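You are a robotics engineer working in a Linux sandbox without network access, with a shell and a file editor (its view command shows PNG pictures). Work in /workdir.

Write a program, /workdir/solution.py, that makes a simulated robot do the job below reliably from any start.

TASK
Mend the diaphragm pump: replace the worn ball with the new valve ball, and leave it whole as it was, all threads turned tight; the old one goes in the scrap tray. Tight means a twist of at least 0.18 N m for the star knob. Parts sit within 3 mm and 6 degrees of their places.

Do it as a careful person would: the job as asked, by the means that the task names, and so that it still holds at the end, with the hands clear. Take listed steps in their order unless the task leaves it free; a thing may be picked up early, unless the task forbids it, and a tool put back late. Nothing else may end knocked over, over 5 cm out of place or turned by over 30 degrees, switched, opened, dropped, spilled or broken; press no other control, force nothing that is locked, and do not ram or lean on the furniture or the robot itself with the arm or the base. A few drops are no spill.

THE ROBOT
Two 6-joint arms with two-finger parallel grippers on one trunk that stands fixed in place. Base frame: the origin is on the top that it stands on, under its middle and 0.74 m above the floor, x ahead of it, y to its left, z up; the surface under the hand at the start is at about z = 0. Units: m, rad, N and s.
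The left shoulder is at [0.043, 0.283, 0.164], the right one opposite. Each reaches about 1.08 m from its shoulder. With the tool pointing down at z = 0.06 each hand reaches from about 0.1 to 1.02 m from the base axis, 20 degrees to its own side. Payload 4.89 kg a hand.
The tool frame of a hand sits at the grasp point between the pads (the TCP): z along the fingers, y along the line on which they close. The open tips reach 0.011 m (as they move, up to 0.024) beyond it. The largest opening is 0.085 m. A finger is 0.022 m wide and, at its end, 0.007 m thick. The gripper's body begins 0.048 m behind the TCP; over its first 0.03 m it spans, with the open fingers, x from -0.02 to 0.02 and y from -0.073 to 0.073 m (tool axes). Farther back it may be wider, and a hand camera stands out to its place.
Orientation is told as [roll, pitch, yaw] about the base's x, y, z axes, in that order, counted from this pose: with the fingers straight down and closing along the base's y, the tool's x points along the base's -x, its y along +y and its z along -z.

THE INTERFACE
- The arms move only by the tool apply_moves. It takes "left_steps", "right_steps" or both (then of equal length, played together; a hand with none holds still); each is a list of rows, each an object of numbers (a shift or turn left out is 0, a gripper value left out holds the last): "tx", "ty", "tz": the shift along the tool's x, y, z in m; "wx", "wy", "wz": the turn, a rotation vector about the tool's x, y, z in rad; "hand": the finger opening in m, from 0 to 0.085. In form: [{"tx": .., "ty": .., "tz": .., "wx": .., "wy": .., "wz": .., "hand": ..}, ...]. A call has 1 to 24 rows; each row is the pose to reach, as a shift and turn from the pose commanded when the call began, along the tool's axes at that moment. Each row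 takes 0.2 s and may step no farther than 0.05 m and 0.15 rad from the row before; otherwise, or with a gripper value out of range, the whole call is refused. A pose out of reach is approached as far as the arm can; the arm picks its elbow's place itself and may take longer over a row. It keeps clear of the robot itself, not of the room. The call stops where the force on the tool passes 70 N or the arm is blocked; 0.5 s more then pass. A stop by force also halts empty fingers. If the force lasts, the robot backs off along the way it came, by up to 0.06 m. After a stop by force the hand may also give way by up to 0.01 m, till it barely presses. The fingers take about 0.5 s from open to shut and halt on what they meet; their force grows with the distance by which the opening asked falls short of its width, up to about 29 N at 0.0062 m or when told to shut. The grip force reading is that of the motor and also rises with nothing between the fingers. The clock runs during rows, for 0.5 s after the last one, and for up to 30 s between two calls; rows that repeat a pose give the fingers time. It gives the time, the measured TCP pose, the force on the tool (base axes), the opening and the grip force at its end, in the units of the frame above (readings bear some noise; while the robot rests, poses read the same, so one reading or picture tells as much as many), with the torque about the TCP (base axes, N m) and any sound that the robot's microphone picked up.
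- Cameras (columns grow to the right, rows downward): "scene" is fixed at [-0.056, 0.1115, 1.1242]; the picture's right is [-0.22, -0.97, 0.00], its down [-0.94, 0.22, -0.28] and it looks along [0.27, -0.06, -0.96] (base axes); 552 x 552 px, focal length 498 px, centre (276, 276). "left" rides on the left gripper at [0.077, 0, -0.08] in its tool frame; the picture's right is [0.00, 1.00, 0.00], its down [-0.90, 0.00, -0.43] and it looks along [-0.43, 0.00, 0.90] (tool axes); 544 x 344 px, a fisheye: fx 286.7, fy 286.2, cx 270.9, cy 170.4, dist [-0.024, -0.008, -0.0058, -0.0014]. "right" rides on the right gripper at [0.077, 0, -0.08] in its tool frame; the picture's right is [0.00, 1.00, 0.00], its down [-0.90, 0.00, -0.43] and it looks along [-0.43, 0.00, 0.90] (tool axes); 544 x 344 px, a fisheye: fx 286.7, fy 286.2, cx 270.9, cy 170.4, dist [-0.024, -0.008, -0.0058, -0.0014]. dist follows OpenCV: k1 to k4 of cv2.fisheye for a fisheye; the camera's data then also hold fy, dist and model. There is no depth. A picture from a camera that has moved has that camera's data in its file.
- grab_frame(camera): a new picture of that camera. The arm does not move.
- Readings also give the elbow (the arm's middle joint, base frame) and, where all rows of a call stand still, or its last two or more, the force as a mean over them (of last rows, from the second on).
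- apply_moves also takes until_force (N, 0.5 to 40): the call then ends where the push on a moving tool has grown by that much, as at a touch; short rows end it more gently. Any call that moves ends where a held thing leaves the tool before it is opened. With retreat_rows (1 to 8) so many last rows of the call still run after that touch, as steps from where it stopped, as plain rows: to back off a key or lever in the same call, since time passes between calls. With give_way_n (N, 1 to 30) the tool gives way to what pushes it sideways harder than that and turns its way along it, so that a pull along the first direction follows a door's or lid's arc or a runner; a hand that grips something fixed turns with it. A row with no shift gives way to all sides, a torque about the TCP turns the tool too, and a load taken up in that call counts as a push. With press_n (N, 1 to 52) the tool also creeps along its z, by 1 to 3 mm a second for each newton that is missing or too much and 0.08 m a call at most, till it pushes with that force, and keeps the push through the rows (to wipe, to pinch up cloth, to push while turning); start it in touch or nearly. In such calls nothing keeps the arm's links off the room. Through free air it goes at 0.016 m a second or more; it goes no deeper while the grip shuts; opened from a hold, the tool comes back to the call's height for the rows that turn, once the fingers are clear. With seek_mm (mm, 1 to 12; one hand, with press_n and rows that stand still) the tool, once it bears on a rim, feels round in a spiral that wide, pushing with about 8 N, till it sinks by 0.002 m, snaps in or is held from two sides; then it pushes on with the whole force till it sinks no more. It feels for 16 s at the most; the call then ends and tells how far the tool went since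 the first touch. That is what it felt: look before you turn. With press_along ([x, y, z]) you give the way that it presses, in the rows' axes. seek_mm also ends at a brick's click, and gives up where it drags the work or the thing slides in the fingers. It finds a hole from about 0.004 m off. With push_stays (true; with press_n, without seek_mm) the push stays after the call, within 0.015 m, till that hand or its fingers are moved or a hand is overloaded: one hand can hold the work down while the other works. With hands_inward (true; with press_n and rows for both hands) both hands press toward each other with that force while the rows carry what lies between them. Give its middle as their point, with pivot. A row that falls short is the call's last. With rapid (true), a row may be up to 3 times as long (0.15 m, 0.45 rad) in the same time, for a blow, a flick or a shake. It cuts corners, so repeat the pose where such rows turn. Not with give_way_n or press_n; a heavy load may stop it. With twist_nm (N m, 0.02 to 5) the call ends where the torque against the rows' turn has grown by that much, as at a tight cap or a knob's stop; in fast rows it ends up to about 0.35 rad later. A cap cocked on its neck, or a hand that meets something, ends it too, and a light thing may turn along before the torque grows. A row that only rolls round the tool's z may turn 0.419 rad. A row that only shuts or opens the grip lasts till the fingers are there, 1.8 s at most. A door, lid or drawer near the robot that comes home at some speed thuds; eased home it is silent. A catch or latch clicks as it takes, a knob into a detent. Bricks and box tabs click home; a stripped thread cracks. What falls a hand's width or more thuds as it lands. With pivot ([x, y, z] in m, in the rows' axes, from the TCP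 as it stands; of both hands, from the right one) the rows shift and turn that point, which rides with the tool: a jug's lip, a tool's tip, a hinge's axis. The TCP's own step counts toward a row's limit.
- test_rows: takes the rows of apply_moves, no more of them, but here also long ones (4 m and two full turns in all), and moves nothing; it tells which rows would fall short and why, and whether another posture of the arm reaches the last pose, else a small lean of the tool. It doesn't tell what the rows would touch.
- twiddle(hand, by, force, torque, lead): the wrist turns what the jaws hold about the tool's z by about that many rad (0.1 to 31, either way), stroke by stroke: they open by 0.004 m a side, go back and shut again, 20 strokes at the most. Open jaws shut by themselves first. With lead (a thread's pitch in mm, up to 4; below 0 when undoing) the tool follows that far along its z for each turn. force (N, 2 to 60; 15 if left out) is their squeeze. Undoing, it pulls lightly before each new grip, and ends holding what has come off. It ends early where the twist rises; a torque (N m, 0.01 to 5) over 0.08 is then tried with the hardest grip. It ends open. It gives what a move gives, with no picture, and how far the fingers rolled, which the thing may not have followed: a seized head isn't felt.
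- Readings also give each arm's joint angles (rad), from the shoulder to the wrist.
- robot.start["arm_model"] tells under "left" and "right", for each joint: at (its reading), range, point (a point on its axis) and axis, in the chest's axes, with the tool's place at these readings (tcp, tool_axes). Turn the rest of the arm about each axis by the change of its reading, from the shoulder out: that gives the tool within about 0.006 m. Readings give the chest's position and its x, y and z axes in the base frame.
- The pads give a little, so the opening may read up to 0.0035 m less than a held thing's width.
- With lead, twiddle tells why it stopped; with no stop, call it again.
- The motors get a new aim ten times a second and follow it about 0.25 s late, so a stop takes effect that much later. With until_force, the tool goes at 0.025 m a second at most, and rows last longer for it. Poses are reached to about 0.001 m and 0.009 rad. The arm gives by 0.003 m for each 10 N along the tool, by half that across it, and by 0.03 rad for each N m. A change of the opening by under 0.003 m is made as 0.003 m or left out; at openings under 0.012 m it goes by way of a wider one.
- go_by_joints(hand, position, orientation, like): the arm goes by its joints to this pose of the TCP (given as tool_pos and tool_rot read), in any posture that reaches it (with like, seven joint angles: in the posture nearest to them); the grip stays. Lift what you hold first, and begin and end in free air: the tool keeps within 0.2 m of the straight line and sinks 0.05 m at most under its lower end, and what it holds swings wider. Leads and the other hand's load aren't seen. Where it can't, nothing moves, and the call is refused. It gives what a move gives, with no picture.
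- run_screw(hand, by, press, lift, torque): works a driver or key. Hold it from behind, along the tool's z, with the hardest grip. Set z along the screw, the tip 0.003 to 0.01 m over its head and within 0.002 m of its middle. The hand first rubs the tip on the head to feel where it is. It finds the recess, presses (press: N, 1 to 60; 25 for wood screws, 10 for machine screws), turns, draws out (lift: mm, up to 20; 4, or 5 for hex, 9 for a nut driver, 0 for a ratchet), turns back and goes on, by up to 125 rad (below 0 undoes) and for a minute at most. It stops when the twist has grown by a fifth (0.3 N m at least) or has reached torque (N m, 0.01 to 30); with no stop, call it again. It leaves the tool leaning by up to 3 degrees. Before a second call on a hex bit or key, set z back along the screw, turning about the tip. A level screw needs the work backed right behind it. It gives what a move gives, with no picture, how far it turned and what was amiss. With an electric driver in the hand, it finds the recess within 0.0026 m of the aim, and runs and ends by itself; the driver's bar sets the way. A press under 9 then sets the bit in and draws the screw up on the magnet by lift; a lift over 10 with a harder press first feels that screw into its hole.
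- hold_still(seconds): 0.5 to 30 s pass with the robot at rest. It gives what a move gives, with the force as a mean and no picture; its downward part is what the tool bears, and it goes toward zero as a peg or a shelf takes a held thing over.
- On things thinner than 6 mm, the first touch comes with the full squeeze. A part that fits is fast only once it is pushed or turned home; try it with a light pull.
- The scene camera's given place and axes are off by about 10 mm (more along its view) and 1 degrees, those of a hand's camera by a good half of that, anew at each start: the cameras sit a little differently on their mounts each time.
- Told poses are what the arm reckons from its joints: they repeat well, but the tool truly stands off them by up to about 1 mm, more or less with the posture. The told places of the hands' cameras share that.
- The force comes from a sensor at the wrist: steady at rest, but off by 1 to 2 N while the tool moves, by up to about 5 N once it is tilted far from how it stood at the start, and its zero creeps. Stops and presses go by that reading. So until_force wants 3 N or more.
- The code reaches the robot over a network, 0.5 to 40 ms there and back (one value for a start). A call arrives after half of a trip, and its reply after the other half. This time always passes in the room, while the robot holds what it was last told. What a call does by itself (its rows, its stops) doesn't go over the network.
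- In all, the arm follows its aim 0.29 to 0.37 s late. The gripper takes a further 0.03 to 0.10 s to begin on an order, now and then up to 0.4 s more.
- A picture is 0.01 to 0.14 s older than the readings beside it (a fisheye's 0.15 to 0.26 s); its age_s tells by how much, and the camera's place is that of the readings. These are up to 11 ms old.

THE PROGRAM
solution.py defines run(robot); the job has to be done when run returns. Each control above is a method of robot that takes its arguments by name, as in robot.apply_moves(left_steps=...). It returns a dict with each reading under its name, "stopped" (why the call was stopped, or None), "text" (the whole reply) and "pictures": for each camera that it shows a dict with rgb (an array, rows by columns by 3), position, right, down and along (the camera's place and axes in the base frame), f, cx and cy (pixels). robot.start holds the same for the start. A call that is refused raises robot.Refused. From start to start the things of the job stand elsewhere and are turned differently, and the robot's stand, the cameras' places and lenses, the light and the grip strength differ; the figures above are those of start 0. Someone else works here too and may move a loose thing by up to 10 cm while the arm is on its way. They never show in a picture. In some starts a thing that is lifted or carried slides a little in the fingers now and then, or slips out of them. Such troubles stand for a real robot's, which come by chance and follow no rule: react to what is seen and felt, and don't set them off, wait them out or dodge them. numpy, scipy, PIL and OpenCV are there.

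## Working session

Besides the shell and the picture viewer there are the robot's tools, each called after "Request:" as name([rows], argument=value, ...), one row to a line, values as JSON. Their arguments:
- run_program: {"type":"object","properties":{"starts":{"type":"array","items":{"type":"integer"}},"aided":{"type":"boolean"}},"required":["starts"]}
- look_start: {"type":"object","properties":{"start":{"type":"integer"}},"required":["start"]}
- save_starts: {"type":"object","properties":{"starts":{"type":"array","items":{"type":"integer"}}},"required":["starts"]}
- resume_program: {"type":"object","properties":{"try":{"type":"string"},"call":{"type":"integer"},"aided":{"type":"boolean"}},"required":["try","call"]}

Start 0 reads:
clock: 0.0
left_tool_pos: [0.5123, 0.2293, 0.4241]
left_tool_rot: [0.0, 0.0, 0.0]
left_force: [-0.1, -0.1, -0.2]
left_ft_torque: [0.01, -0.01, 0.0]
left_gripper_width: 0.0851
left_gripper_force: 0.1
left_joint angles: [0.122, -0.028, 0.0, 1.4, 1.372, 1.571, 0.122]
left_elbow: [0.0469, 0.4148, 0.5889]
right_tool_pos: [0.4174, -0.2254, 0.4632]
right_tool_rot: [0.0, -0.001, 0.0]
right_force: [0.2, -0.1, 0.0]
right_ft_torque: [0.02, 0.02, 0.0]
right_gripper_width: 0.0851
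right_gripper_force: 0.1
right_joint angles: [0.162, -0.208, 0.0, 1.454, 1.248, 1.571, 0.162]
right_elbow: [-0.0279, -0.4271, 0.5801]
chest position: [0.0001, 0.0, 0.1638]
chest axes: [[1.0, -0.0002, 0.0], [0.0002, 1.0, 0.0], [0.0, 0.0, 1.0]]
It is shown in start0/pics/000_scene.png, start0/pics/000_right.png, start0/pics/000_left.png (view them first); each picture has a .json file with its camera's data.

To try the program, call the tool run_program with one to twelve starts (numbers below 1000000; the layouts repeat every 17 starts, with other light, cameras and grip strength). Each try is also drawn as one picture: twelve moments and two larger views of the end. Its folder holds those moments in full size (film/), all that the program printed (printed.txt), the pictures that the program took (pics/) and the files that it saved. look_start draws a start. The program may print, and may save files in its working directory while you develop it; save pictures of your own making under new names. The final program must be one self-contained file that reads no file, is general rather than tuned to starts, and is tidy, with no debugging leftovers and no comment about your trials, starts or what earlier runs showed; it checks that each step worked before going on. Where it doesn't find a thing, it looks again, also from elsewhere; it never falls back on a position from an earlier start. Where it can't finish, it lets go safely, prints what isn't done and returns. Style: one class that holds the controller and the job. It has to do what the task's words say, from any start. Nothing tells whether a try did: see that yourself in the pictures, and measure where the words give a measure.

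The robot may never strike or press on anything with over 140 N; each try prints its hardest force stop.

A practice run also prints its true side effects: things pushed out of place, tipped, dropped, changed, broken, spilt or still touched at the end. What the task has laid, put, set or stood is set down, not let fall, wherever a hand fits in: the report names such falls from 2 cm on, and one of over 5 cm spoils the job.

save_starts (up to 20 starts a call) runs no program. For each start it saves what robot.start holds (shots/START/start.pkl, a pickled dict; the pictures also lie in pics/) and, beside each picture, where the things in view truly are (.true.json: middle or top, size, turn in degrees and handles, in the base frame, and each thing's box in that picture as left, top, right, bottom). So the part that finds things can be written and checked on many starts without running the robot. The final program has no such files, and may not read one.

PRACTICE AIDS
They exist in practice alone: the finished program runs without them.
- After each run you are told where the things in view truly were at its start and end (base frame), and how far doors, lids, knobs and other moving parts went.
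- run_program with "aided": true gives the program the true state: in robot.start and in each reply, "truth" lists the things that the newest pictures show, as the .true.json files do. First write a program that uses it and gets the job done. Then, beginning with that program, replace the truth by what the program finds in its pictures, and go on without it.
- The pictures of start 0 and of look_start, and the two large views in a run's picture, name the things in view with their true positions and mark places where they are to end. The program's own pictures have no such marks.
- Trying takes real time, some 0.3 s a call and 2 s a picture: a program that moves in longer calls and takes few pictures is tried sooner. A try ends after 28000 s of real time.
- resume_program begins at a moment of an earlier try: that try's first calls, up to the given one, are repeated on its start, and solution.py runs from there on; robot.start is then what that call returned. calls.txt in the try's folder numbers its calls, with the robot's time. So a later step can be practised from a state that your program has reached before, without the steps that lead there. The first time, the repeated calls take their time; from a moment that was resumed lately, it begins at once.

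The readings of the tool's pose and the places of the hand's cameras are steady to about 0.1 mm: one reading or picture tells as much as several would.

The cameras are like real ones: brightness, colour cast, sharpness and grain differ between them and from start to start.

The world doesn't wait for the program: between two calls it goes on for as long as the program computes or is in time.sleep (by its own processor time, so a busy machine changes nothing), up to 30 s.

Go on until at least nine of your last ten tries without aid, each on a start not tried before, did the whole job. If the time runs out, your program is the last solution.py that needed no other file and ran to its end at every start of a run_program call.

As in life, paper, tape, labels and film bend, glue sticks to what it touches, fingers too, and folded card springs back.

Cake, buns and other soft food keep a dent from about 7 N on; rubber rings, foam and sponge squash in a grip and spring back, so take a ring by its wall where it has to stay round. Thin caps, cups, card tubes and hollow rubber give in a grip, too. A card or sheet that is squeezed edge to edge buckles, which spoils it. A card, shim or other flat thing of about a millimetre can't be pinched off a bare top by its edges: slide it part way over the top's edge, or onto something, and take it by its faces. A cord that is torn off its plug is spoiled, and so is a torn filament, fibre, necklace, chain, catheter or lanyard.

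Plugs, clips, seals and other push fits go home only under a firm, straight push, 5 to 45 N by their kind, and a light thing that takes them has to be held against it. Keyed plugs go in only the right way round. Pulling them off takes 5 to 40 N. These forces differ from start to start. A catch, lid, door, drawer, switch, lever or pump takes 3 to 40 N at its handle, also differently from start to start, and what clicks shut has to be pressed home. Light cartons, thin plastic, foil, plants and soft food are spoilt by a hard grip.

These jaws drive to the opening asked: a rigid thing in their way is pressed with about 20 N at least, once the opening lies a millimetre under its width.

```bash
cd /workdir; ls -laR . | head -50; for f in start0/pics/*.json; do echo $f; cat $f; echo; done; nproc; free -g; python3 -c "import cv2, numpy, scipy; print(cv2.__version__, numpy.__version__, scipy.__version__)"
```

```text
.:
total 16
drwxr-xr-x  4 agent agent 4096 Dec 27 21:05 .
drwxr-xr-x 22 root  root  4096 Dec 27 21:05 ..
drwxr-xr-x  2 agent agent 4096 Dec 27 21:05 pics
drwxr-xr-x  3 agent agent 4096 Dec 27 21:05 start0

./pics:
total 8
drwxr-xr-x 2 agent agent 4096 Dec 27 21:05 .
drwxr-xr-x 4 agent agent 4096 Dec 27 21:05 ..

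./start0:
total 12
drwxr-xr-x 3 agent agent 4096 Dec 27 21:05 .
drwxr-xr-x 4 agent agent 4096 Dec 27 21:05 ..
drwxr-xr-x 2 agent agent 4096 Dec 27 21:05 pics

./start0/pics:
total 896
drwxr-xr-x 2 agent agent   4096 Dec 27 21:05 .
drwxr-xr-x 3 agent agent   4096 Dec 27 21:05 ..
-rw-r--r-- 1 agent agent    269 Jan  1  1970 000_left.json
-rw-r--r-- 1 agent agent 226794 Jan  1  1970 000_left.png
-rw-r--r-- 1 agent agent    272 Jan  1  1970 000_right.json
-rw-r--r-- 1 agent agent 268724 Jan  1  1970 000_right.png
-rw-r--r-- 1 agent agent    193 Jan  1  1970 000_scene.json
-rw-r--r-- 1 agent agent 394818 Jan  1  1970 000_scene.png
start0/pics/000_left.json
{"position": [0.435, 0.2304, 0.5045], "right": [0.0006, 1.0, 0.0008], "down": [0.9029, -0.001, 0.4297], "along": [0.4297, 0.0004, -0.903], "f": 286.7, "cx": 270.9, "cy": 170.4, "fy": 286.2, "dist": [-0.024, -0.008, -0.0058, -0.0014], "model": "fisheye", "age_s": 0.223}
start0/pics/000_right.json
{"position": [0.3405, -0.2254, 0.5434], "right": [0.0006, 1.0, 0.0018], "down": [0.9021, -0.0013, 0.4317], "along": [0.4317, 0.0015, -0.9021], "f": 286.7, "cx": 270.9, "cy": 170.4, "fy": 286.2, "dist": [-0.024, -0.008, -0.0058, -0.0014], "model": "fisheye", "age_s": 0.21}
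start0/pics/000_scene.json
{"position": [-0.056, 0.1115, 1.1242], "right": [-0.2249, -0.9744, 0.0], "down": [-0.9354, 0.2159, -0.28], "along": [0.2728, -0.0629, -0.96], "f": 497.5, "cx": 276.0, "cy": 276.0, "age_s": 0.1}
2
               total        used        free      shared  buff/cache   available
Mem:               3           0           3           0           0           3
Swap:              0           0           0
4.12.0 2.3.5 1.16.1
```

View /workdir/start0/pics/000_scene.png

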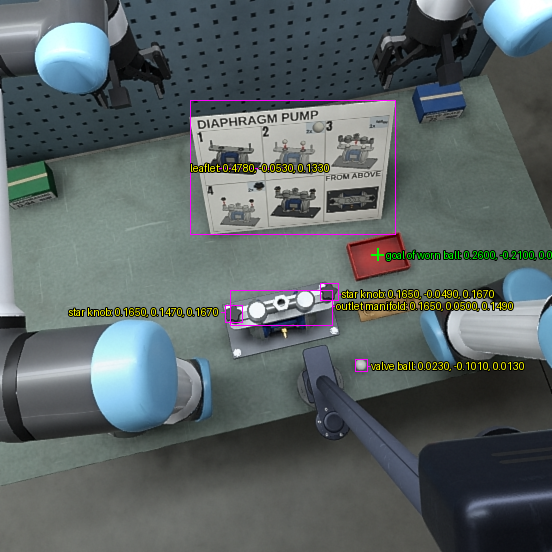

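View /workdir/start0/pics/000_right.png

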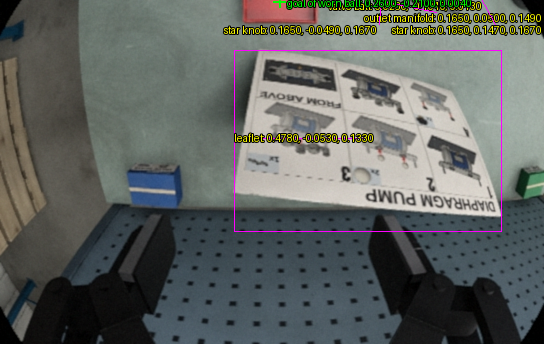

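View /workdir/start0/pics/000_left.png

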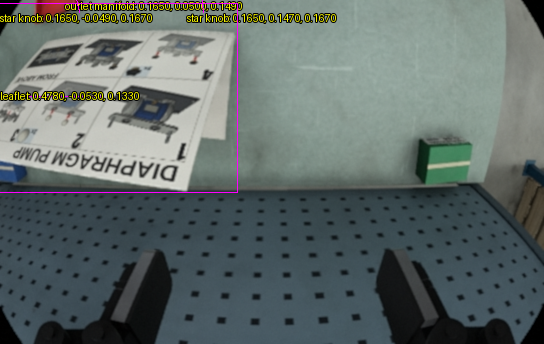

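Request:
save_starts(starts=[0,1,2,3,4,5,6,7,8,9,10,11,12,13,14,15,16])

```text
shots/0: start.pkl, pics/000_scene.true.json, pics/000_right.true.json, pics/000_left.true.json
shots/1: start.pkl, pics/000_scene.true.json, pics/000_right.true.json, pics/000_left.true.json
shots/2: start.pkl, pics/000_scene.true.json, pics/000_right.true.json, pics/000_left.true.json
shots/3: start.pkl, pics/000_scene.true.json, pics/000_right.true.json, pics/000_left.true.json
shots/4: start.pkl, pics/000_scene.true.json, pics/000_right.true.json, pics/000_left.true.json
shots/5: start.pkl, pics/000_scene.true.json, pics/000_right.true.json, pics/000_left.true.json
shots/6: start.pkl, pics/000_scene.true.json, pics/000_right.true.json, pics/000_left.true.json
shots/7: start.pkl, pics/000_scene.true.json, pics/000_right.true.json, pics/000_left.true.json
shots/8: start.pkl, pics/000_scene.true.json, pics/000_right.true.json, pics/000_left.true.json
shots/9: start.pkl, pics/000_scene.true.json, pics/000_right.true.json, pics/000_left.true.json
shots/10: start.pkl, pics/000_scene.true.json, pics/000_right.true.json, pics/000_left.true.json
shots/11: start.pkl, pics/000_scene.true.json, pics/000_right.true.json, pics/000_left.true.json
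shots/12: start.pkl, pics/000_scene.true.json, pics/000_right.true.json, pics/000_left.true.json
shots/13: start.pkl, pics/000_scene.true.json, pics/000_right.true.json, pics/000_left.true.json
shots/14: start.pkl, pics/000_scene.true.json, pics/000_right.true.json, pics/000_left.true.json
shots/15: start.pkl, pics/000_scene.true.json, pics/000_right.true.json, pics/000_left.true.json
shots/16: start.pkl, pics/000_scene.true.json, pics/000_right.true.json, pics/000_left.true.json
```

```bash
cd /workdir; ls -R shots/0; cat shots/0/pics/000_scene.true.json; echo; python3 -c "
import pickle
d=pickle.load(open('shots/0/start.pkl','rb'))
for k,v in d.items():
    if k=='pictures':
        for c,p in v.items(): print(c,{a:(b if a!='rgb' else b.shape) for a,b in p.items()})
    else: print(k,':',v)
"
```

```text
shots/0:
pics
start.pkl

shots/0/pics:
000_left.json
000_left.png
000_left.true.json
000_right.json
000_right.png
000_right.true.json
000_scene.json
000_scene.png
000_scene.true.json
{"time_s": 0.0, "things": [{"name": "valve ball", "centre": [0.023, -0.101, 0.013], "size": [0.025, 0.025, 0.025], "yaw": 16.0, "tilt": 0, "foot_top_z": [0.0, 0.025], "box": [355, 359, 367, 371]}, {"name": "outlet manifold", "centre": [0.165, 0.05, 0.149], "size": [0.22, 0.042, 0.054], "yaw": -90.0, "tilt": 0, "foot_top_z": [0.122, 0.176], "box": [230, 290, 332, 325]}, {"name": "star knob", "centre": [0.165, 0.147, 0.167], "size": [0.033, 0.035, 0.022], "yaw": -90.0, "tilt": 0, "foot_top_z": [0.156, 0.178], "box": [225, 305, 242, 322]}, {"name": "star knob", "centre": [0.165, -0.049, 0.167], "size": [0.033, 0.035, 0.022], "yaw": -90.0, "tilt": 0, "foot_top_z": [0.156, 0.178], "box": [320, 283, 338, 300]}, {"name": "scrap tray", "top": [0.26, -0.21, 0.004], "size": [0.12, 0.08], "yaw": -90.0},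 {"name": "leaflet", "centre": [0.478, -0.053, 0.133], "size": [0.42, 0.193, 0.265], "yaw": -97.0, "tilt": 0, "foot_top_z": [0.0, 0.265], "box": [190, 100, 395, 234]}]}
stopped : None
text : clock: 0.0
left_tool_pos: [0.5123, 0.2293, 0.4241]
left_tool_rot: [0.0, 0.0, 0.0]
left_force: [-0.1, -0.1, -0.2]
left_ft_torque: [0.01, -0.01, 0.0]
left_gripper_width: 0.0851
left_gripper_force: 0.1
left_joint angles: [0.122, -0.028, 0.0, 1.4, 1.372, 1.571, 0.122]
left_elbow: [0.0469, 0.4148, 0.5889]
right_tool_pos: [0.4174, -0.2254, 0.4632]
right_tool_rot: [0.0, -0.001, 0.0]
right_force: [0.2, -0.1, 0.0]
right_ft_torque: [0.02, 0.02, 0.0]
right_gripper_width: 0.0851
right_gripper_force: 0.1
right_joint angles: [0.162, -0.208, 0.0, 1.454, 1.248, 1.571, 0.162]
right_elbow: [-0.0279, -0.4271, 0.5801]
chest position: [0.0001, 0.0, 0.1638]
chest axes: [[1.0, -0.0002, 0.0], [0.0002, 1.0, 0.0], [0.0, 0.0, 1.0]]
clock : 0.0
left_tool_pos : [0.5123, 0.2293, 0.4241]
left_tool_rot : [0.0, 0.0, 0.0]
left_force : [-0.1, -0.1, -0.2]
left_ft_torque : [0.01, -0.01, 0.0]
left_gripper_width : 0.0851
left_gripper_force : 0.1
left_joint angles : [0.122, -0.028, 0.0, 1.4, 1.372, 1.571, 0.122]
left_elbow : [0.0469, 0.4148, 0.5889]
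right_tool_pos : [0.4174, -0.2254, 0.4632]
right_tool_rot : [0.0, -0.001, 0.0]
right_force : [0.2, -0.1, 0.0]
right_ft_torque : [0.02, 0.02, 0.0]
right_gripper_width : 0.0851
right_gripper_force : 0.1
right_joint angles : [0.162, -0.208, 0.0, 1.454, 1.248, 1.571, 0.162]
right_elbow : [-0.0279, -0.4271, 0.5801]
chest position : [0.0001, 0.0, 0.1638]
chest axes : [[1.0, -0.0002, 0.0], [0.0002, 1.0, 0.0], [0.0, 0.0, 1.0]]
scene {'position': array([-0.056 ,  0.1115,  1.1242]), 'right': array([-0.2249, -0.9744,  0.    ]), 'down': array([-0.9354,  0.2159, -0.28  ]), 'along': array([ 0.2728, -0.0629, -0.96  ]), 'f': 497.5, 'cx': 276.0, 'cy': 276.0, 'age_s': 0.1, 'rgb': (552, 552, 3)}
right {'position': array([ 0.3405, -0.2254,  0.5434]), 'right': array([6.0e-04, 1.0e+00, 1.8e-03]), 'down': array([ 0.9021, -0.0013,  0.4317]), 'along': array([ 0.4317,  0.0015, -0.9021]), 'f': 286.7, 'cx': 270.9, 'cy': 170.4, 'fy': 286.2, 'dist': array([-0.024 , -0.008 , -0.0058, -0.0014]), 'model': 'fisheye', 'age_s': 0.21, 'rgb': (344, 544, 3)}
left {'position': array([0.435 , 0.2304, 0.5045]), 'right': array([6.e-04, 1.e+00, 8.e-04]), 'down': array([ 0.9029, -0.001 ,  0.4297]), 'along': array([ 4.297e-01,  4.000e-04, -9.030e-01]), 'f': 286.7, 'cx': 270.9, 'cy': 170.4, 'fy': 286.2, 'dist': array([-0.024 , -0.008 , -0.0058, -0.0014]), 'model': 'fisheye', 'age_s': 0.223, 'rgb': (344, 544, 3)}
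arm_model : {'left': {'at': [0.122, -0.02862, 0.00017, 1.40045, 1.37148, 1.57045, 0.12182], 'range': [[-2.96706, 2.96706], [-1.65806, 1.95477], [0.0, 0.0], [0.03491, 2.86234], [-1.15192, 4.76475], [-2.96706, 2.96706], [-3.05433, 3.05433]], 'point': [[0.06, 0.42, 0.0], [0.0432, 0.283, 0.0], [0.0432, 0.283, 0.0], [0.047, 0.4145, 0.4249], [0.4285, 0.3678, 0.5023], [0.413, 0.2417, 0.5023], [0.5122, 0.2295, 0.4023]], 'axis': [[0.0, 0.0, -1.0], [0.1217, 0.9926, 0.0], [0.0, 0.0, 0.0], [0.1217, 0.9926, 0.0], [-0.1217, -0.9926, 0.0], [0.9926, -0.1217, -0.0003], [0.0003, 0.0003, 1.0]], 'slides': [False, False, False, False, False, False, False], 'tcp': [0.5122, 0.2295, 0.2603], 'tool_axes': [[-1.0, 0.0001, 0.0003], [0.0001, 1.0, -0.0003], [-0.0003, -0.0003, -1.0]]}, 'right': {'at': [0.16266, -0.20769, 0.0, 1.45403, 1.24826, 1.57045, 0.16319], 'range': [[-2.96706, 2.96706], [-1.65806, 1.95477], [0.0, 0.0], [0.03491, 2.86234], [-1.15192, 4.76475], [-2.96706, 2.96706], [-3.05433, 3.05433]], 'point': [[0.06, -0.42, 0.0], [0.0376, -0.2838, 0.0], [0.0376, -0.2838, 0.0], [-0.0276, -0.4273, 0.4159], [0.339, -0.3671, 0.5409], [0.3184, -0.2418, 0.5409], [0.4173, -0.2255, 0.4411]], 'axis': [[0.0, 0.0, 1.0], [-0.162, 0.9868, 0.0], [0.0, 0.0, 0.0], [-0.162, 0.9868, 0.0], [0.162, -0.9868, 0.0], [-0.9868, -0.162, -0.0019], [0.0018, 0.0006, -1.0]], 'slides': [False, False, False, False, False, False, False], 'tcp': [0.4175, -0.2254, 0.299], 'tool_axes': [[-1.0, 0.0005, -0.0018], [0.0005, 1.0, 0.0006], [0.0018, 0.0006, -1.0]]}}
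```

```bash
cd /workdir; python3 -c "
import json,pickle
import numpy as np
for s in range(17):
    t=json.load(open(f'shots/{s}/pics/000_scene.true.json'))
    d=pickle.load(open(f'shots/{s}/start.pkl','rb'))
    print(s,'L',d['left_tool_pos'],d['left_tool_rot'],'R',d['right_tool_pos'],'cam',d['scene']['position'],d['scene']['along'],d['scene']['f'], 'chest',d['chest position'])
    for th in t['things']:
        print('   ',th['name'],th.get('centre',th.get('top')),th['size'],th['yaw'],th.get('foot_top_z'))
"
python3 -c "
import pickle,cv2
import numpy as np
ims=[pickle.load(open(f'shots/{s}/start.pkl','rb'))['scene']['rgb'] for s in range(17)]
import os
os.makedirs('v',exist_ok=True)
for k in range(3):
    sub=ims[k*6:k*6+6]
    while len(sub)<6: sub.append(np.zeros_like(ims[0]))
    m=np.vstack([np.hstack(sub[:3]),np.hstack(sub[3:])])
    cv2.imwrite(f'v/scenes{k}.png',m[:,:,::-1])
"
```

```text
Traceback (most recent call last):
  File "<string>", line 7, in <module>
    print(s,'L',d['left_tool_pos'],d['left_tool_rot'],'R',d['right_tool_pos'],'cam',d['scene']['position'],d['scene']['along'],d['scene']['f'], 'chest',d['chest position'])
                                                                                    ~^^^^^^^^^
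KeyError: 'scene'
Traceback (most recent call last):
  File "<string>", line 4, in <module>
    ims=[pickle.load(open(f'shots/{s}/start.pkl','rb'))['scene']['rgb'] for s in range(17)]
         ~~~~~~~~~~~~~~~~~~~~~~~~~~~~~~~~~~~~~~~~~~~~~~^^^^^^^^^
KeyError: 'scene'
```

View /workdir/v/scenes0.png

```text
The path /workdir/v/scenes0.png does not exist. Please provide a valid path.
```

```bash
cd /workdir; python3 -c "
import json,pickle
import numpy as np
for s in range(17):
    t=json.load(open(f'shots/{s}/pics/000_scene.true.json'))
    d=pickle.load(open(f'shots/{s}/start.pkl','rb'))
    sc=d['pictures']['scene']
    print(s,'L',d['left_tool_pos'],'R',d['right_tool_pos'],'cam',sc['position'],sc['along'],sc['f'], 'chest',d['chest position'])
    for th in t['things']:
        print('   ',th['name'],th.get('centre',th.get('top')),th['size'],th['yaw'],th.get('foot_top_z'))
"
python3 -c "
import pickle,cv2
import numpy as np
ims=[pickle.load(open(f'shots/{s}/start.pkl','rb'))['pictures']['scene']['rgb'] for s in range(17)]
import os
os.makedirs('v',exist_ok=True)
for k in range(3):
    sub=ims[k*6:k*6+6]
    while len(sub)<6: sub.append(np.zeros_like(ims[0]))
    m=np.vstack([np.hstack(sub[:3]),np.hstack(sub[3:])])
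    cv2.imwrite(f'v/scenes{k}.png',m[:,:,::-1])
"
```

```text
0 L [0.5123, 0.2293, 0.4241] R [0.4174, -0.2254, 0.4632] cam [-0.056   0.1115  1.1242] [ 0.2728 -0.0629 -0.96  ] 497.5 chest [0.0001, 0.0, 0.1638]
    valve ball [0.023, -0.101, 0.013] [0.025, 0.025, 0.025] 16.0 [0.0, 0.025]
    outlet manifold [0.165, 0.05, 0.149] [0.22, 0.042, 0.054] -90.0 [0.122, 0.176]
    star knob [0.165, 0.147, 0.167] [0.033, 0.035, 0.022] -90.0 [0.156, 0.178]
    star knob [0.165, -0.049, 0.167] [0.033, 0.035, 0.022] -90.0 [0.156, 0.178]
    scrap tray [0.26, -0.21, 0.004] [0.12, 0.08] -90.0 None
    leaflet [0.478, -0.053, 0.133] [0.42, 0.193, 0.265] -97.0 [0.0, 0.265]
1 L [0.4682, 0.3095, 0.4469] R [0.3743, -0.1029, 0.452] cam [-0.2467 -0.3628  0.9077] [ 0.5203  0.5447 -0.6578] 639.1 chest [0.0001, 0.0, 0.164]
    valve ball [0.255, 0.09, 0.013] [0.025, 0.025, 0.025] -129.0 [0.0, 0.025]
    outlet manifold [0.165, 0.05, 0.149] [0.22, 0.042, 0.054] -90.0 [0.122, 0.176]
    star knob [0.165, 0.147, 0.167] [0.033, 0.035, 0.022] -90.0 [0.156, 0.178]
    star knob [0.165, -0.049, 0.167] [0.033, 0.035, 0.022] -90.0 [0.156, 0.178]
    scrap tray [0.26, -0.21, 0.004] [0.12, 0.08] -90.0 None
    leaflet [0.402, 0.121, 0.133] [0.42, 0.193, 0.265] -92.0 [0.0, 0.265]
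2 L [0.5161, 0.2199, 0.3716] R [0.4445, -0.1654, 0.4532] cam [-0.0521 -0.0594  1.0736] [ 0.2647  0.0544 -0.9628] 471.1 chest [0.0, 0.0001, 0.164]
    valve ball [0.071, -0.13, 0.013] [0.025, 0.025, 0.025] -61.0 [0.0, 0.025]
    outlet manifold [0.165, 0.05, 0.149] [0.22, 0.042, 0.054] -90.0 [0.122, 0.176]
    star knob [0.165, 0.147, 0.167] [0.033, 0.035, 0.022] -90.0 [0.156, 0.178]
    star knob [0.165, -0.049, 0.167] [0.033, 0.035, 0.022] -90.0 [0.156, 0.178]
    scrap tray [0.26, -0.21, 0.004] [0.12, 0.08] -90.0 None
    leaflet [0.517, 0.139, 0.133] [0.42, 0.193, 0.265] -83.0 [0.0, 0.265]
3 L [0.4532, 0.1408, 0.441] R [0.4324, -0.1952, 0.439] cam [ 0.5123 -0.0521  1.0346] [-0.3188  0.0341 -0.9472] 620.6 chest [0.0003, 0.0001, 0.1639]
    valve ball [0.277, -0.048, 0.013] [0.025, 0.025, 0.025] 137.0 [0.0, 0.025]
    outlet manifold [0.135, -0.05, 0.149] [0.22, 0.042, 0.054] 90.0 [0.122, 0.176]
    star knob [0.135, -0.147, 0.167] [0.033, 0.035, 0.022] 90.0 [0.156, 0.178]
    star knob [0.135, 0.049, 0.167] [0.033, 0.035, 0.022] 90.0 [0.156, 0.178]
    scrap tray [0.04, 0.21, 0.004] [0.12, 0.08] 90.0 None
4 L [0.5742, 0.3337, 0.3605] R [0.5159, -0.2189, 0.3958] cam [-0.1499  0.1211  1.102 ] [ 0.3707 -0.0373 -0.928 ] 522.3 chest [0.0001, 0.0001, 0.1641]
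    valve ball [0.051, -0.067, 0.013] [0.025, 0.025, 0.025] -44.0 [0.0, 0.025]
    outlet manifold [0.165, 0.05, 0.149] [0.22, 0.042, 0.054] -90.0 [0.122, 0.176]
    star knob [0.165, 0.147, 0.167] [0.033, 0.035, 0.022] -90.0 [0.156, 0.178]
    star knob [0.165, -0.049, 0.167] [0.033, 0.035, 0.022] -90.0 [0.156, 0.178]
    scrap tray [0.227, -0.18, 0.004] [0.12, 0.08] 93.0 None
    leaflet [0.487, -0.021, 0.133] [0.42, 0.193, 0.265] -79.0 [0.0, 0.265]
    diaphragms carton [0.63, 0.58, 0.025] [0.11, 0.08, 0.05] -85.0 [0.0, 0.05]
5 L [0.5121, 0.3092, 0.3845] R [0.4622, -0.1082, 0.3867] cam [-0.0545  0.0825  1.131 ] [ 0.2377 -0.0278 -0.9709] 523.3 chest [-0.0001, -0.0002, 0.164]
    valve ball [0.04, 0.095, 0.013] [0.025, 0.025, 0.025] -82.0 [0.0, 0.025]
    outlet manifold [0.165, 0.05, 0.149] [0.22, 0.042, 0.054] -90.0 [0.122, 0.176]
    star knob [0.165, 0.147, 0.167] [0.033, 0.035, 0.022] -90.0 [0.156, 0.178]
    star knob [0.165, -0.049, 0.167] [0.033, 0.035, 0.022] -90.0 [0.156, 0.178]
    scrap tray [0.26, -0.21, 0.004] [0.12, 0.08] -90.0 None
    leaflet [0.523, 0.042, 0.133] [0.42, 0.193, 0.265] -79.0 [0.0, 0.265]
    scrap tray [0.26, -0.21, 0.014] [0.13, 0.09, 0.028] -90.0 [0.0, 0.028]
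6 L [0.5205, 0.2091, 0.3773] R [0.4914, -0.2686, 0.3886] cam [0.044  0.7854 0.7343] [ 0.171  -0.7511 -0.6377] 488.9 chest [-0.0, -0.0, 0.1641]
    valve ball [0.047, -0.181, 0.013] [0.025, 0.025, 0.025] 46.0 [0.0, 0.025]
    outlet manifold [0.165, 0.05, 0.149] [0.22, 0.042, 0.054] -90.0 [0.122, 0.176]
    star knob [0.165, 0.147, 0.167] [0.033, 0.035, 0.022] -90.0 [0.156, 0.178]
    star knob [0.165, -0.049, 0.167] [0.033, 0.035, 0.022] -90.0 [0.156, 0.178]
    scrap tray [0.26, -0.21, 0.004] [0.12, 0.08] -90.0 None
    leaflet [0.522, 0.187, 0.133] [0.42, 0.193, 0.265] -90.0 [0.0, 0.265]
    valve seats carton [0.63, -0.48, 0.025] [0.11, 0.08, 0.05] -93.0 [0.0, 0.05]
    scrap tray [0.26, -0.21, 0.014] [0.13, 0.09, 0.028] -90.0 [0.0, 0.028]
7 L [0.4369, 0.1857, 0.4348] R [0.4445, -0.1666, 0.4165] cam [-0.0273 -0.078   1.031 ] [ 0.325   0.0946 -0.941 ] 579.4 chest [-0.0, -0.0001, 0.1639]
    valve ball [0.255, -0.1, 0.013] [0.025, 0.025, 0.025] 118.0 [0.0, 0.025]
    outlet manifold [0.165, 0.05, 0.149] [0.22, 0.042, 0.054] -90.0 [0.122, 0.176]
    star knob [0.165, 0.147, 0.167] [0.033, 0.035, 0.022] -90.0 [0.156, 0.178]
    star knob [0.165, -0.049, 0.167] [0.033, 0.035, 0.022] -90.0 [0.156, 0.178]
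    scrap tray [0.26, -0.21, 0.004] [0.12, 0.08] -90.0 None
    leaflet [0.522, -0.026, 0.133] [0.42, 0.193, 0.265] -76.0 [0.0, 0.265]
    scrap tray [0.26, -0.21, 0.014] [0.13, 0.09, 0.028] -90.0 [0.0, 0.028]
8 L [0.5403, 0.1521, 0.3704] R [0.4419, -0.1746, 0.4345] cam [0.3885 0.1232 1.1031] [-0.2314 -0.1772 -0.9566] 651.9 chest [0.0001, 0.0001, 0.164]
    valve ball [0.253, 0.045, 0.013] [0.025, 0.025, 0.025] 154.0 [0.0, 0.025]
    outlet manifold [0.135, -0.05, 0.149] [0.22, 0.042, 0.054] 90.0 [0.122, 0.176]
    star knob [0.135, -0.147, 0.167] [0.033, 0.035, 0.022] 90.0 [0.156, 0.178]
    star knob [0.135, 0.049, 0.167] [0.033, 0.035, 0.022] 90.0 [0.156, 0.178]
    scrap tray [0.04, 0.21, 0.004] [0.12, 0.08] 90.0 None
9 L [0.5766, 0.2814, 0.3883] R [0.4386, -0.1792, 0.4512] cam [-0.0858  0.0024  0.8345] [ 0.5005  0.0159 -0.8656] 287.0 chest [0.0001, 0.0001, 0.1639]
    valve ball [0.337, 0.041, 0.013] [0.025, 0.025, 0.025] -111.0 [0.0, 0.025]
    outlet manifold [0.165, 0.05, 0.149] [0.22, 0.042, 0.054] -90.0 [0.122, 0.176]
    star knob [0.165, 0.147, 0.167] [0.033, 0.035, 0.022] -90.0 [0.156, 0.178]
    star knob [0.165, -0.049, 0.167] [0.033, 0.035, 0.022] -90.0 [0.156, 0.178]
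    scrap tray [0.26, -0.21, 0.004] [0.12, 0.08] -90.0 None
    leaflet [0.49, 0.089, 0.133] [0.42, 0.193, 0.265] -90.0 [0.0, 0.265]
10 L [0.4444, 0.1656, 0.4368] R [0.5374, -0.1591, 0.3796] cam [0.1926 0.7254 0.6912] [ 0.0893 -0.794  -0.6013] 722.3 chest [0.0001, -0.0, 0.1641]
    valve ball [0.263, -0.064, 0.013] [0.025, 0.025, 0.025] 123.0 [0.0, 0.025]
    outlet manifold [0.165, 0.05, 0.149] [0.22, 0.042, 0.054] -90.0 [0.122, 0.176]
    star knob [0.165, 0.147, 0.167] [0.033, 0.035, 0.022] -90.0 [0.156, 0.178]
    star knob [0.165, -0.049, 0.167] [0.033, 0.035, 0.022] -90.0 [0.156, 0.178]
    scrap tray [0.26, -0.21, 0.004] [0.12, 0.08] -90.0 None
    leaflet [0.463, 0.108, 0.133] [0.42, 0.193, 0.265] -107.0 [0.0, 0.265]
11 L [0.4828, 0.2858, 0.4247] R [0.5126, -0.2283, 0.3967] cam [0.5647 0.0596 1.4346] [-0.2673 -0.0496 -0.9623] 758.3 chest [-0.0001, 0.0001, 0.164]
    valve ball [0.228, 0.175, 0.013] [0.025, 0.025, 0.025] 155.0 [0.0, 0.025]
    outlet manifold [0.135, -0.05, 0.149] [0.22, 0.042, 0.054] 90.0 [0.122, 0.176]
    star knob [0.135, -0.147, 0.167] [0.033, 0.035, 0.022] 90.0 [0.156, 0.178]
    star knob [0.135, 0.049, 0.167] [0.033, 0.035, 0.022] 90.0 [0.156, 0.178]
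    scrap tray [0.04, 0.21, 0.004] [0.12, 0.08] 90.0 None
12 L [0.4929, 0.2677, 0.4286] R [0.4504, -0.148, 0.4495] cam [ 0.0009 -0.778   0.572 ] [ 0.2358  0.8696 -0.4338] 591.8 chest [0.0001, -0.0, 0.164]
    valve ball [0.251, 0.079, 0.013] [0.025, 0.025, 0.025] 27.0 [0.0, 0.025]
    outlet manifold [0.165, 0.05, 0.149] [0.22, 0.042, 0.054] -90.0 [0.122, 0.176]
    star knob [0.165, 0.147, 0.167] [0.033, 0.035, 0.022] -90.0 [0.156, 0.178]
    star knob [0.165, -0.049, 0.167] [0.033, 0.035, 0.022] -90.0 [0.156, 0.178]
    scrap tray [0.26, -0.21, 0.004] [0.12, 0.08] -90.0 None
    leaflet [0.424, 0.146, 0.133] [0.42, 0.193, 0.265] -78.0 [0.0, 0.265]
13 L [0.4425, 0.1729, 0.4253] R [0.5925, -0.3471, 0.3552] cam [-0.0737  0.1189  1.1077] [ 0.3452 -0.171  -0.9228] 496.9 chest [0.0001, -0.0002, 0.1641]
    valve ball [0.068, -0.143, 0.013] [0.025, 0.025, 0.025] -35.0 [0.0, 0.025]
    outlet manifold [0.165, 0.05, 0.149] [0.22, 0.042, 0.054] -90.0 [0.122, 0.176]
    star knob [0.165, 0.147, 0.167] [0.033, 0.035, 0.022] -90.0 [0.156, 0.178]
    star knob [0.165, -0.049, 0.167] [0.033, 0.035, 0.022] -90.0 [0.156, 0.178]
    scrap tray [0.26, -0.21, 0.004] [0.12, 0.08] -90.0 None
    leaflet [0.461, 0.079, 0.133] [0.42, 0.193, 0.265] -89.0 [0.0, 0.265]
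    valve seats carton [0.63, -0.48, 0.025] [0.11, 0.08, 0.05] -93.0 [0.0, 0.05]
14 L [0.4551, 0.1358, 0.4373] R [0.4917, -0.2701, 0.425] cam [ 0.4631 -0.0436  1.0654] [-0.2591  0.0574 -0.9641] 598.1 chest [0.0001, 0.0001, 0.1639]
    valve ball [0.287, -0.052, 0.013] [0.025, 0.025, 0.025] -60.0 [0.0, 0.025]
    outlet manifold [0.135, -0.05, 0.149] [0.22, 0.042, 0.054] 90.0 [0.122, 0.176]
    star knob [0.135, -0.147, 0.167] [0.033, 0.035, 0.022] 90.0 [0.156, 0.178]
    star knob [0.135, 0.049, 0.167] [0.033, 0.035, 0.022] 90.0 [0.156, 0.178]
    scrap tray [0.04, 0.21, 0.004] [0.12, 0.08] 90.0 None
15 L [0.4622, 0.1076, 0.4098] R [0.4629, -0.3881, 0.3719] cam [ 0.3634 -0.1393  1.1059] [-0.173   0.1382 -0.9752] 645.2 chest [0.0, -0.0, 0.1642]
    valve ball [0.257, -0.148, 0.013] [0.025, 0.025, 0.025] -97.0 [0.0, 0.025]
    outlet manifold [0.135, -0.05, 0.149] [0.22, 0.042, 0.054] 90.0 [0.122, 0.176]
    star knob [0.135, -0.147, 0.167] [0.033, 0.035, 0.022] 90.0 [0.156, 0.178]
    star knob [0.135, 0.049, 0.167] [0.033, 0.035, 0.022] 90.0 [0.156, 0.178]
    scrap tray [0.04, 0.21, 0.004] [0.12, 0.08] 90.0 None
16 L [0.4906, 0.2727, 0.4324] R [0.454, -0.1397, 0.4204] cam [-0.0829  0.0832  1.0603] [ 0.3405 -0.0294 -0.9398] 572.1 chest [0.0001, 0.0, 0.164]
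    valve ball [0.279, 0.015, 0.013] [0.025, 0.025, 0.025] -169.0 [0.0, 0.025]
    outlet manifold [0.165, 0.05, 0.149] [0.22, 0.042, 0.054] -90.0 [0.122, 0.176]
    star knob [0.165, 0.147, 0.167] [0.033, 0.035, 0.022] -90.0 [0.156, 0.178]
    star knob [0.165, -0.049, 0.167] [0.033, 0.035, 0.022] -90.0 [0.156, 0.178]
    scrap tray [0.26, -0.21, 0.004] [0.12, 0.08] -90.0 None
    leaflet [0.454, -0.016, 0.133] [0.42, 0.193, 0.265] -99.0 [0.0, 0.265]
```

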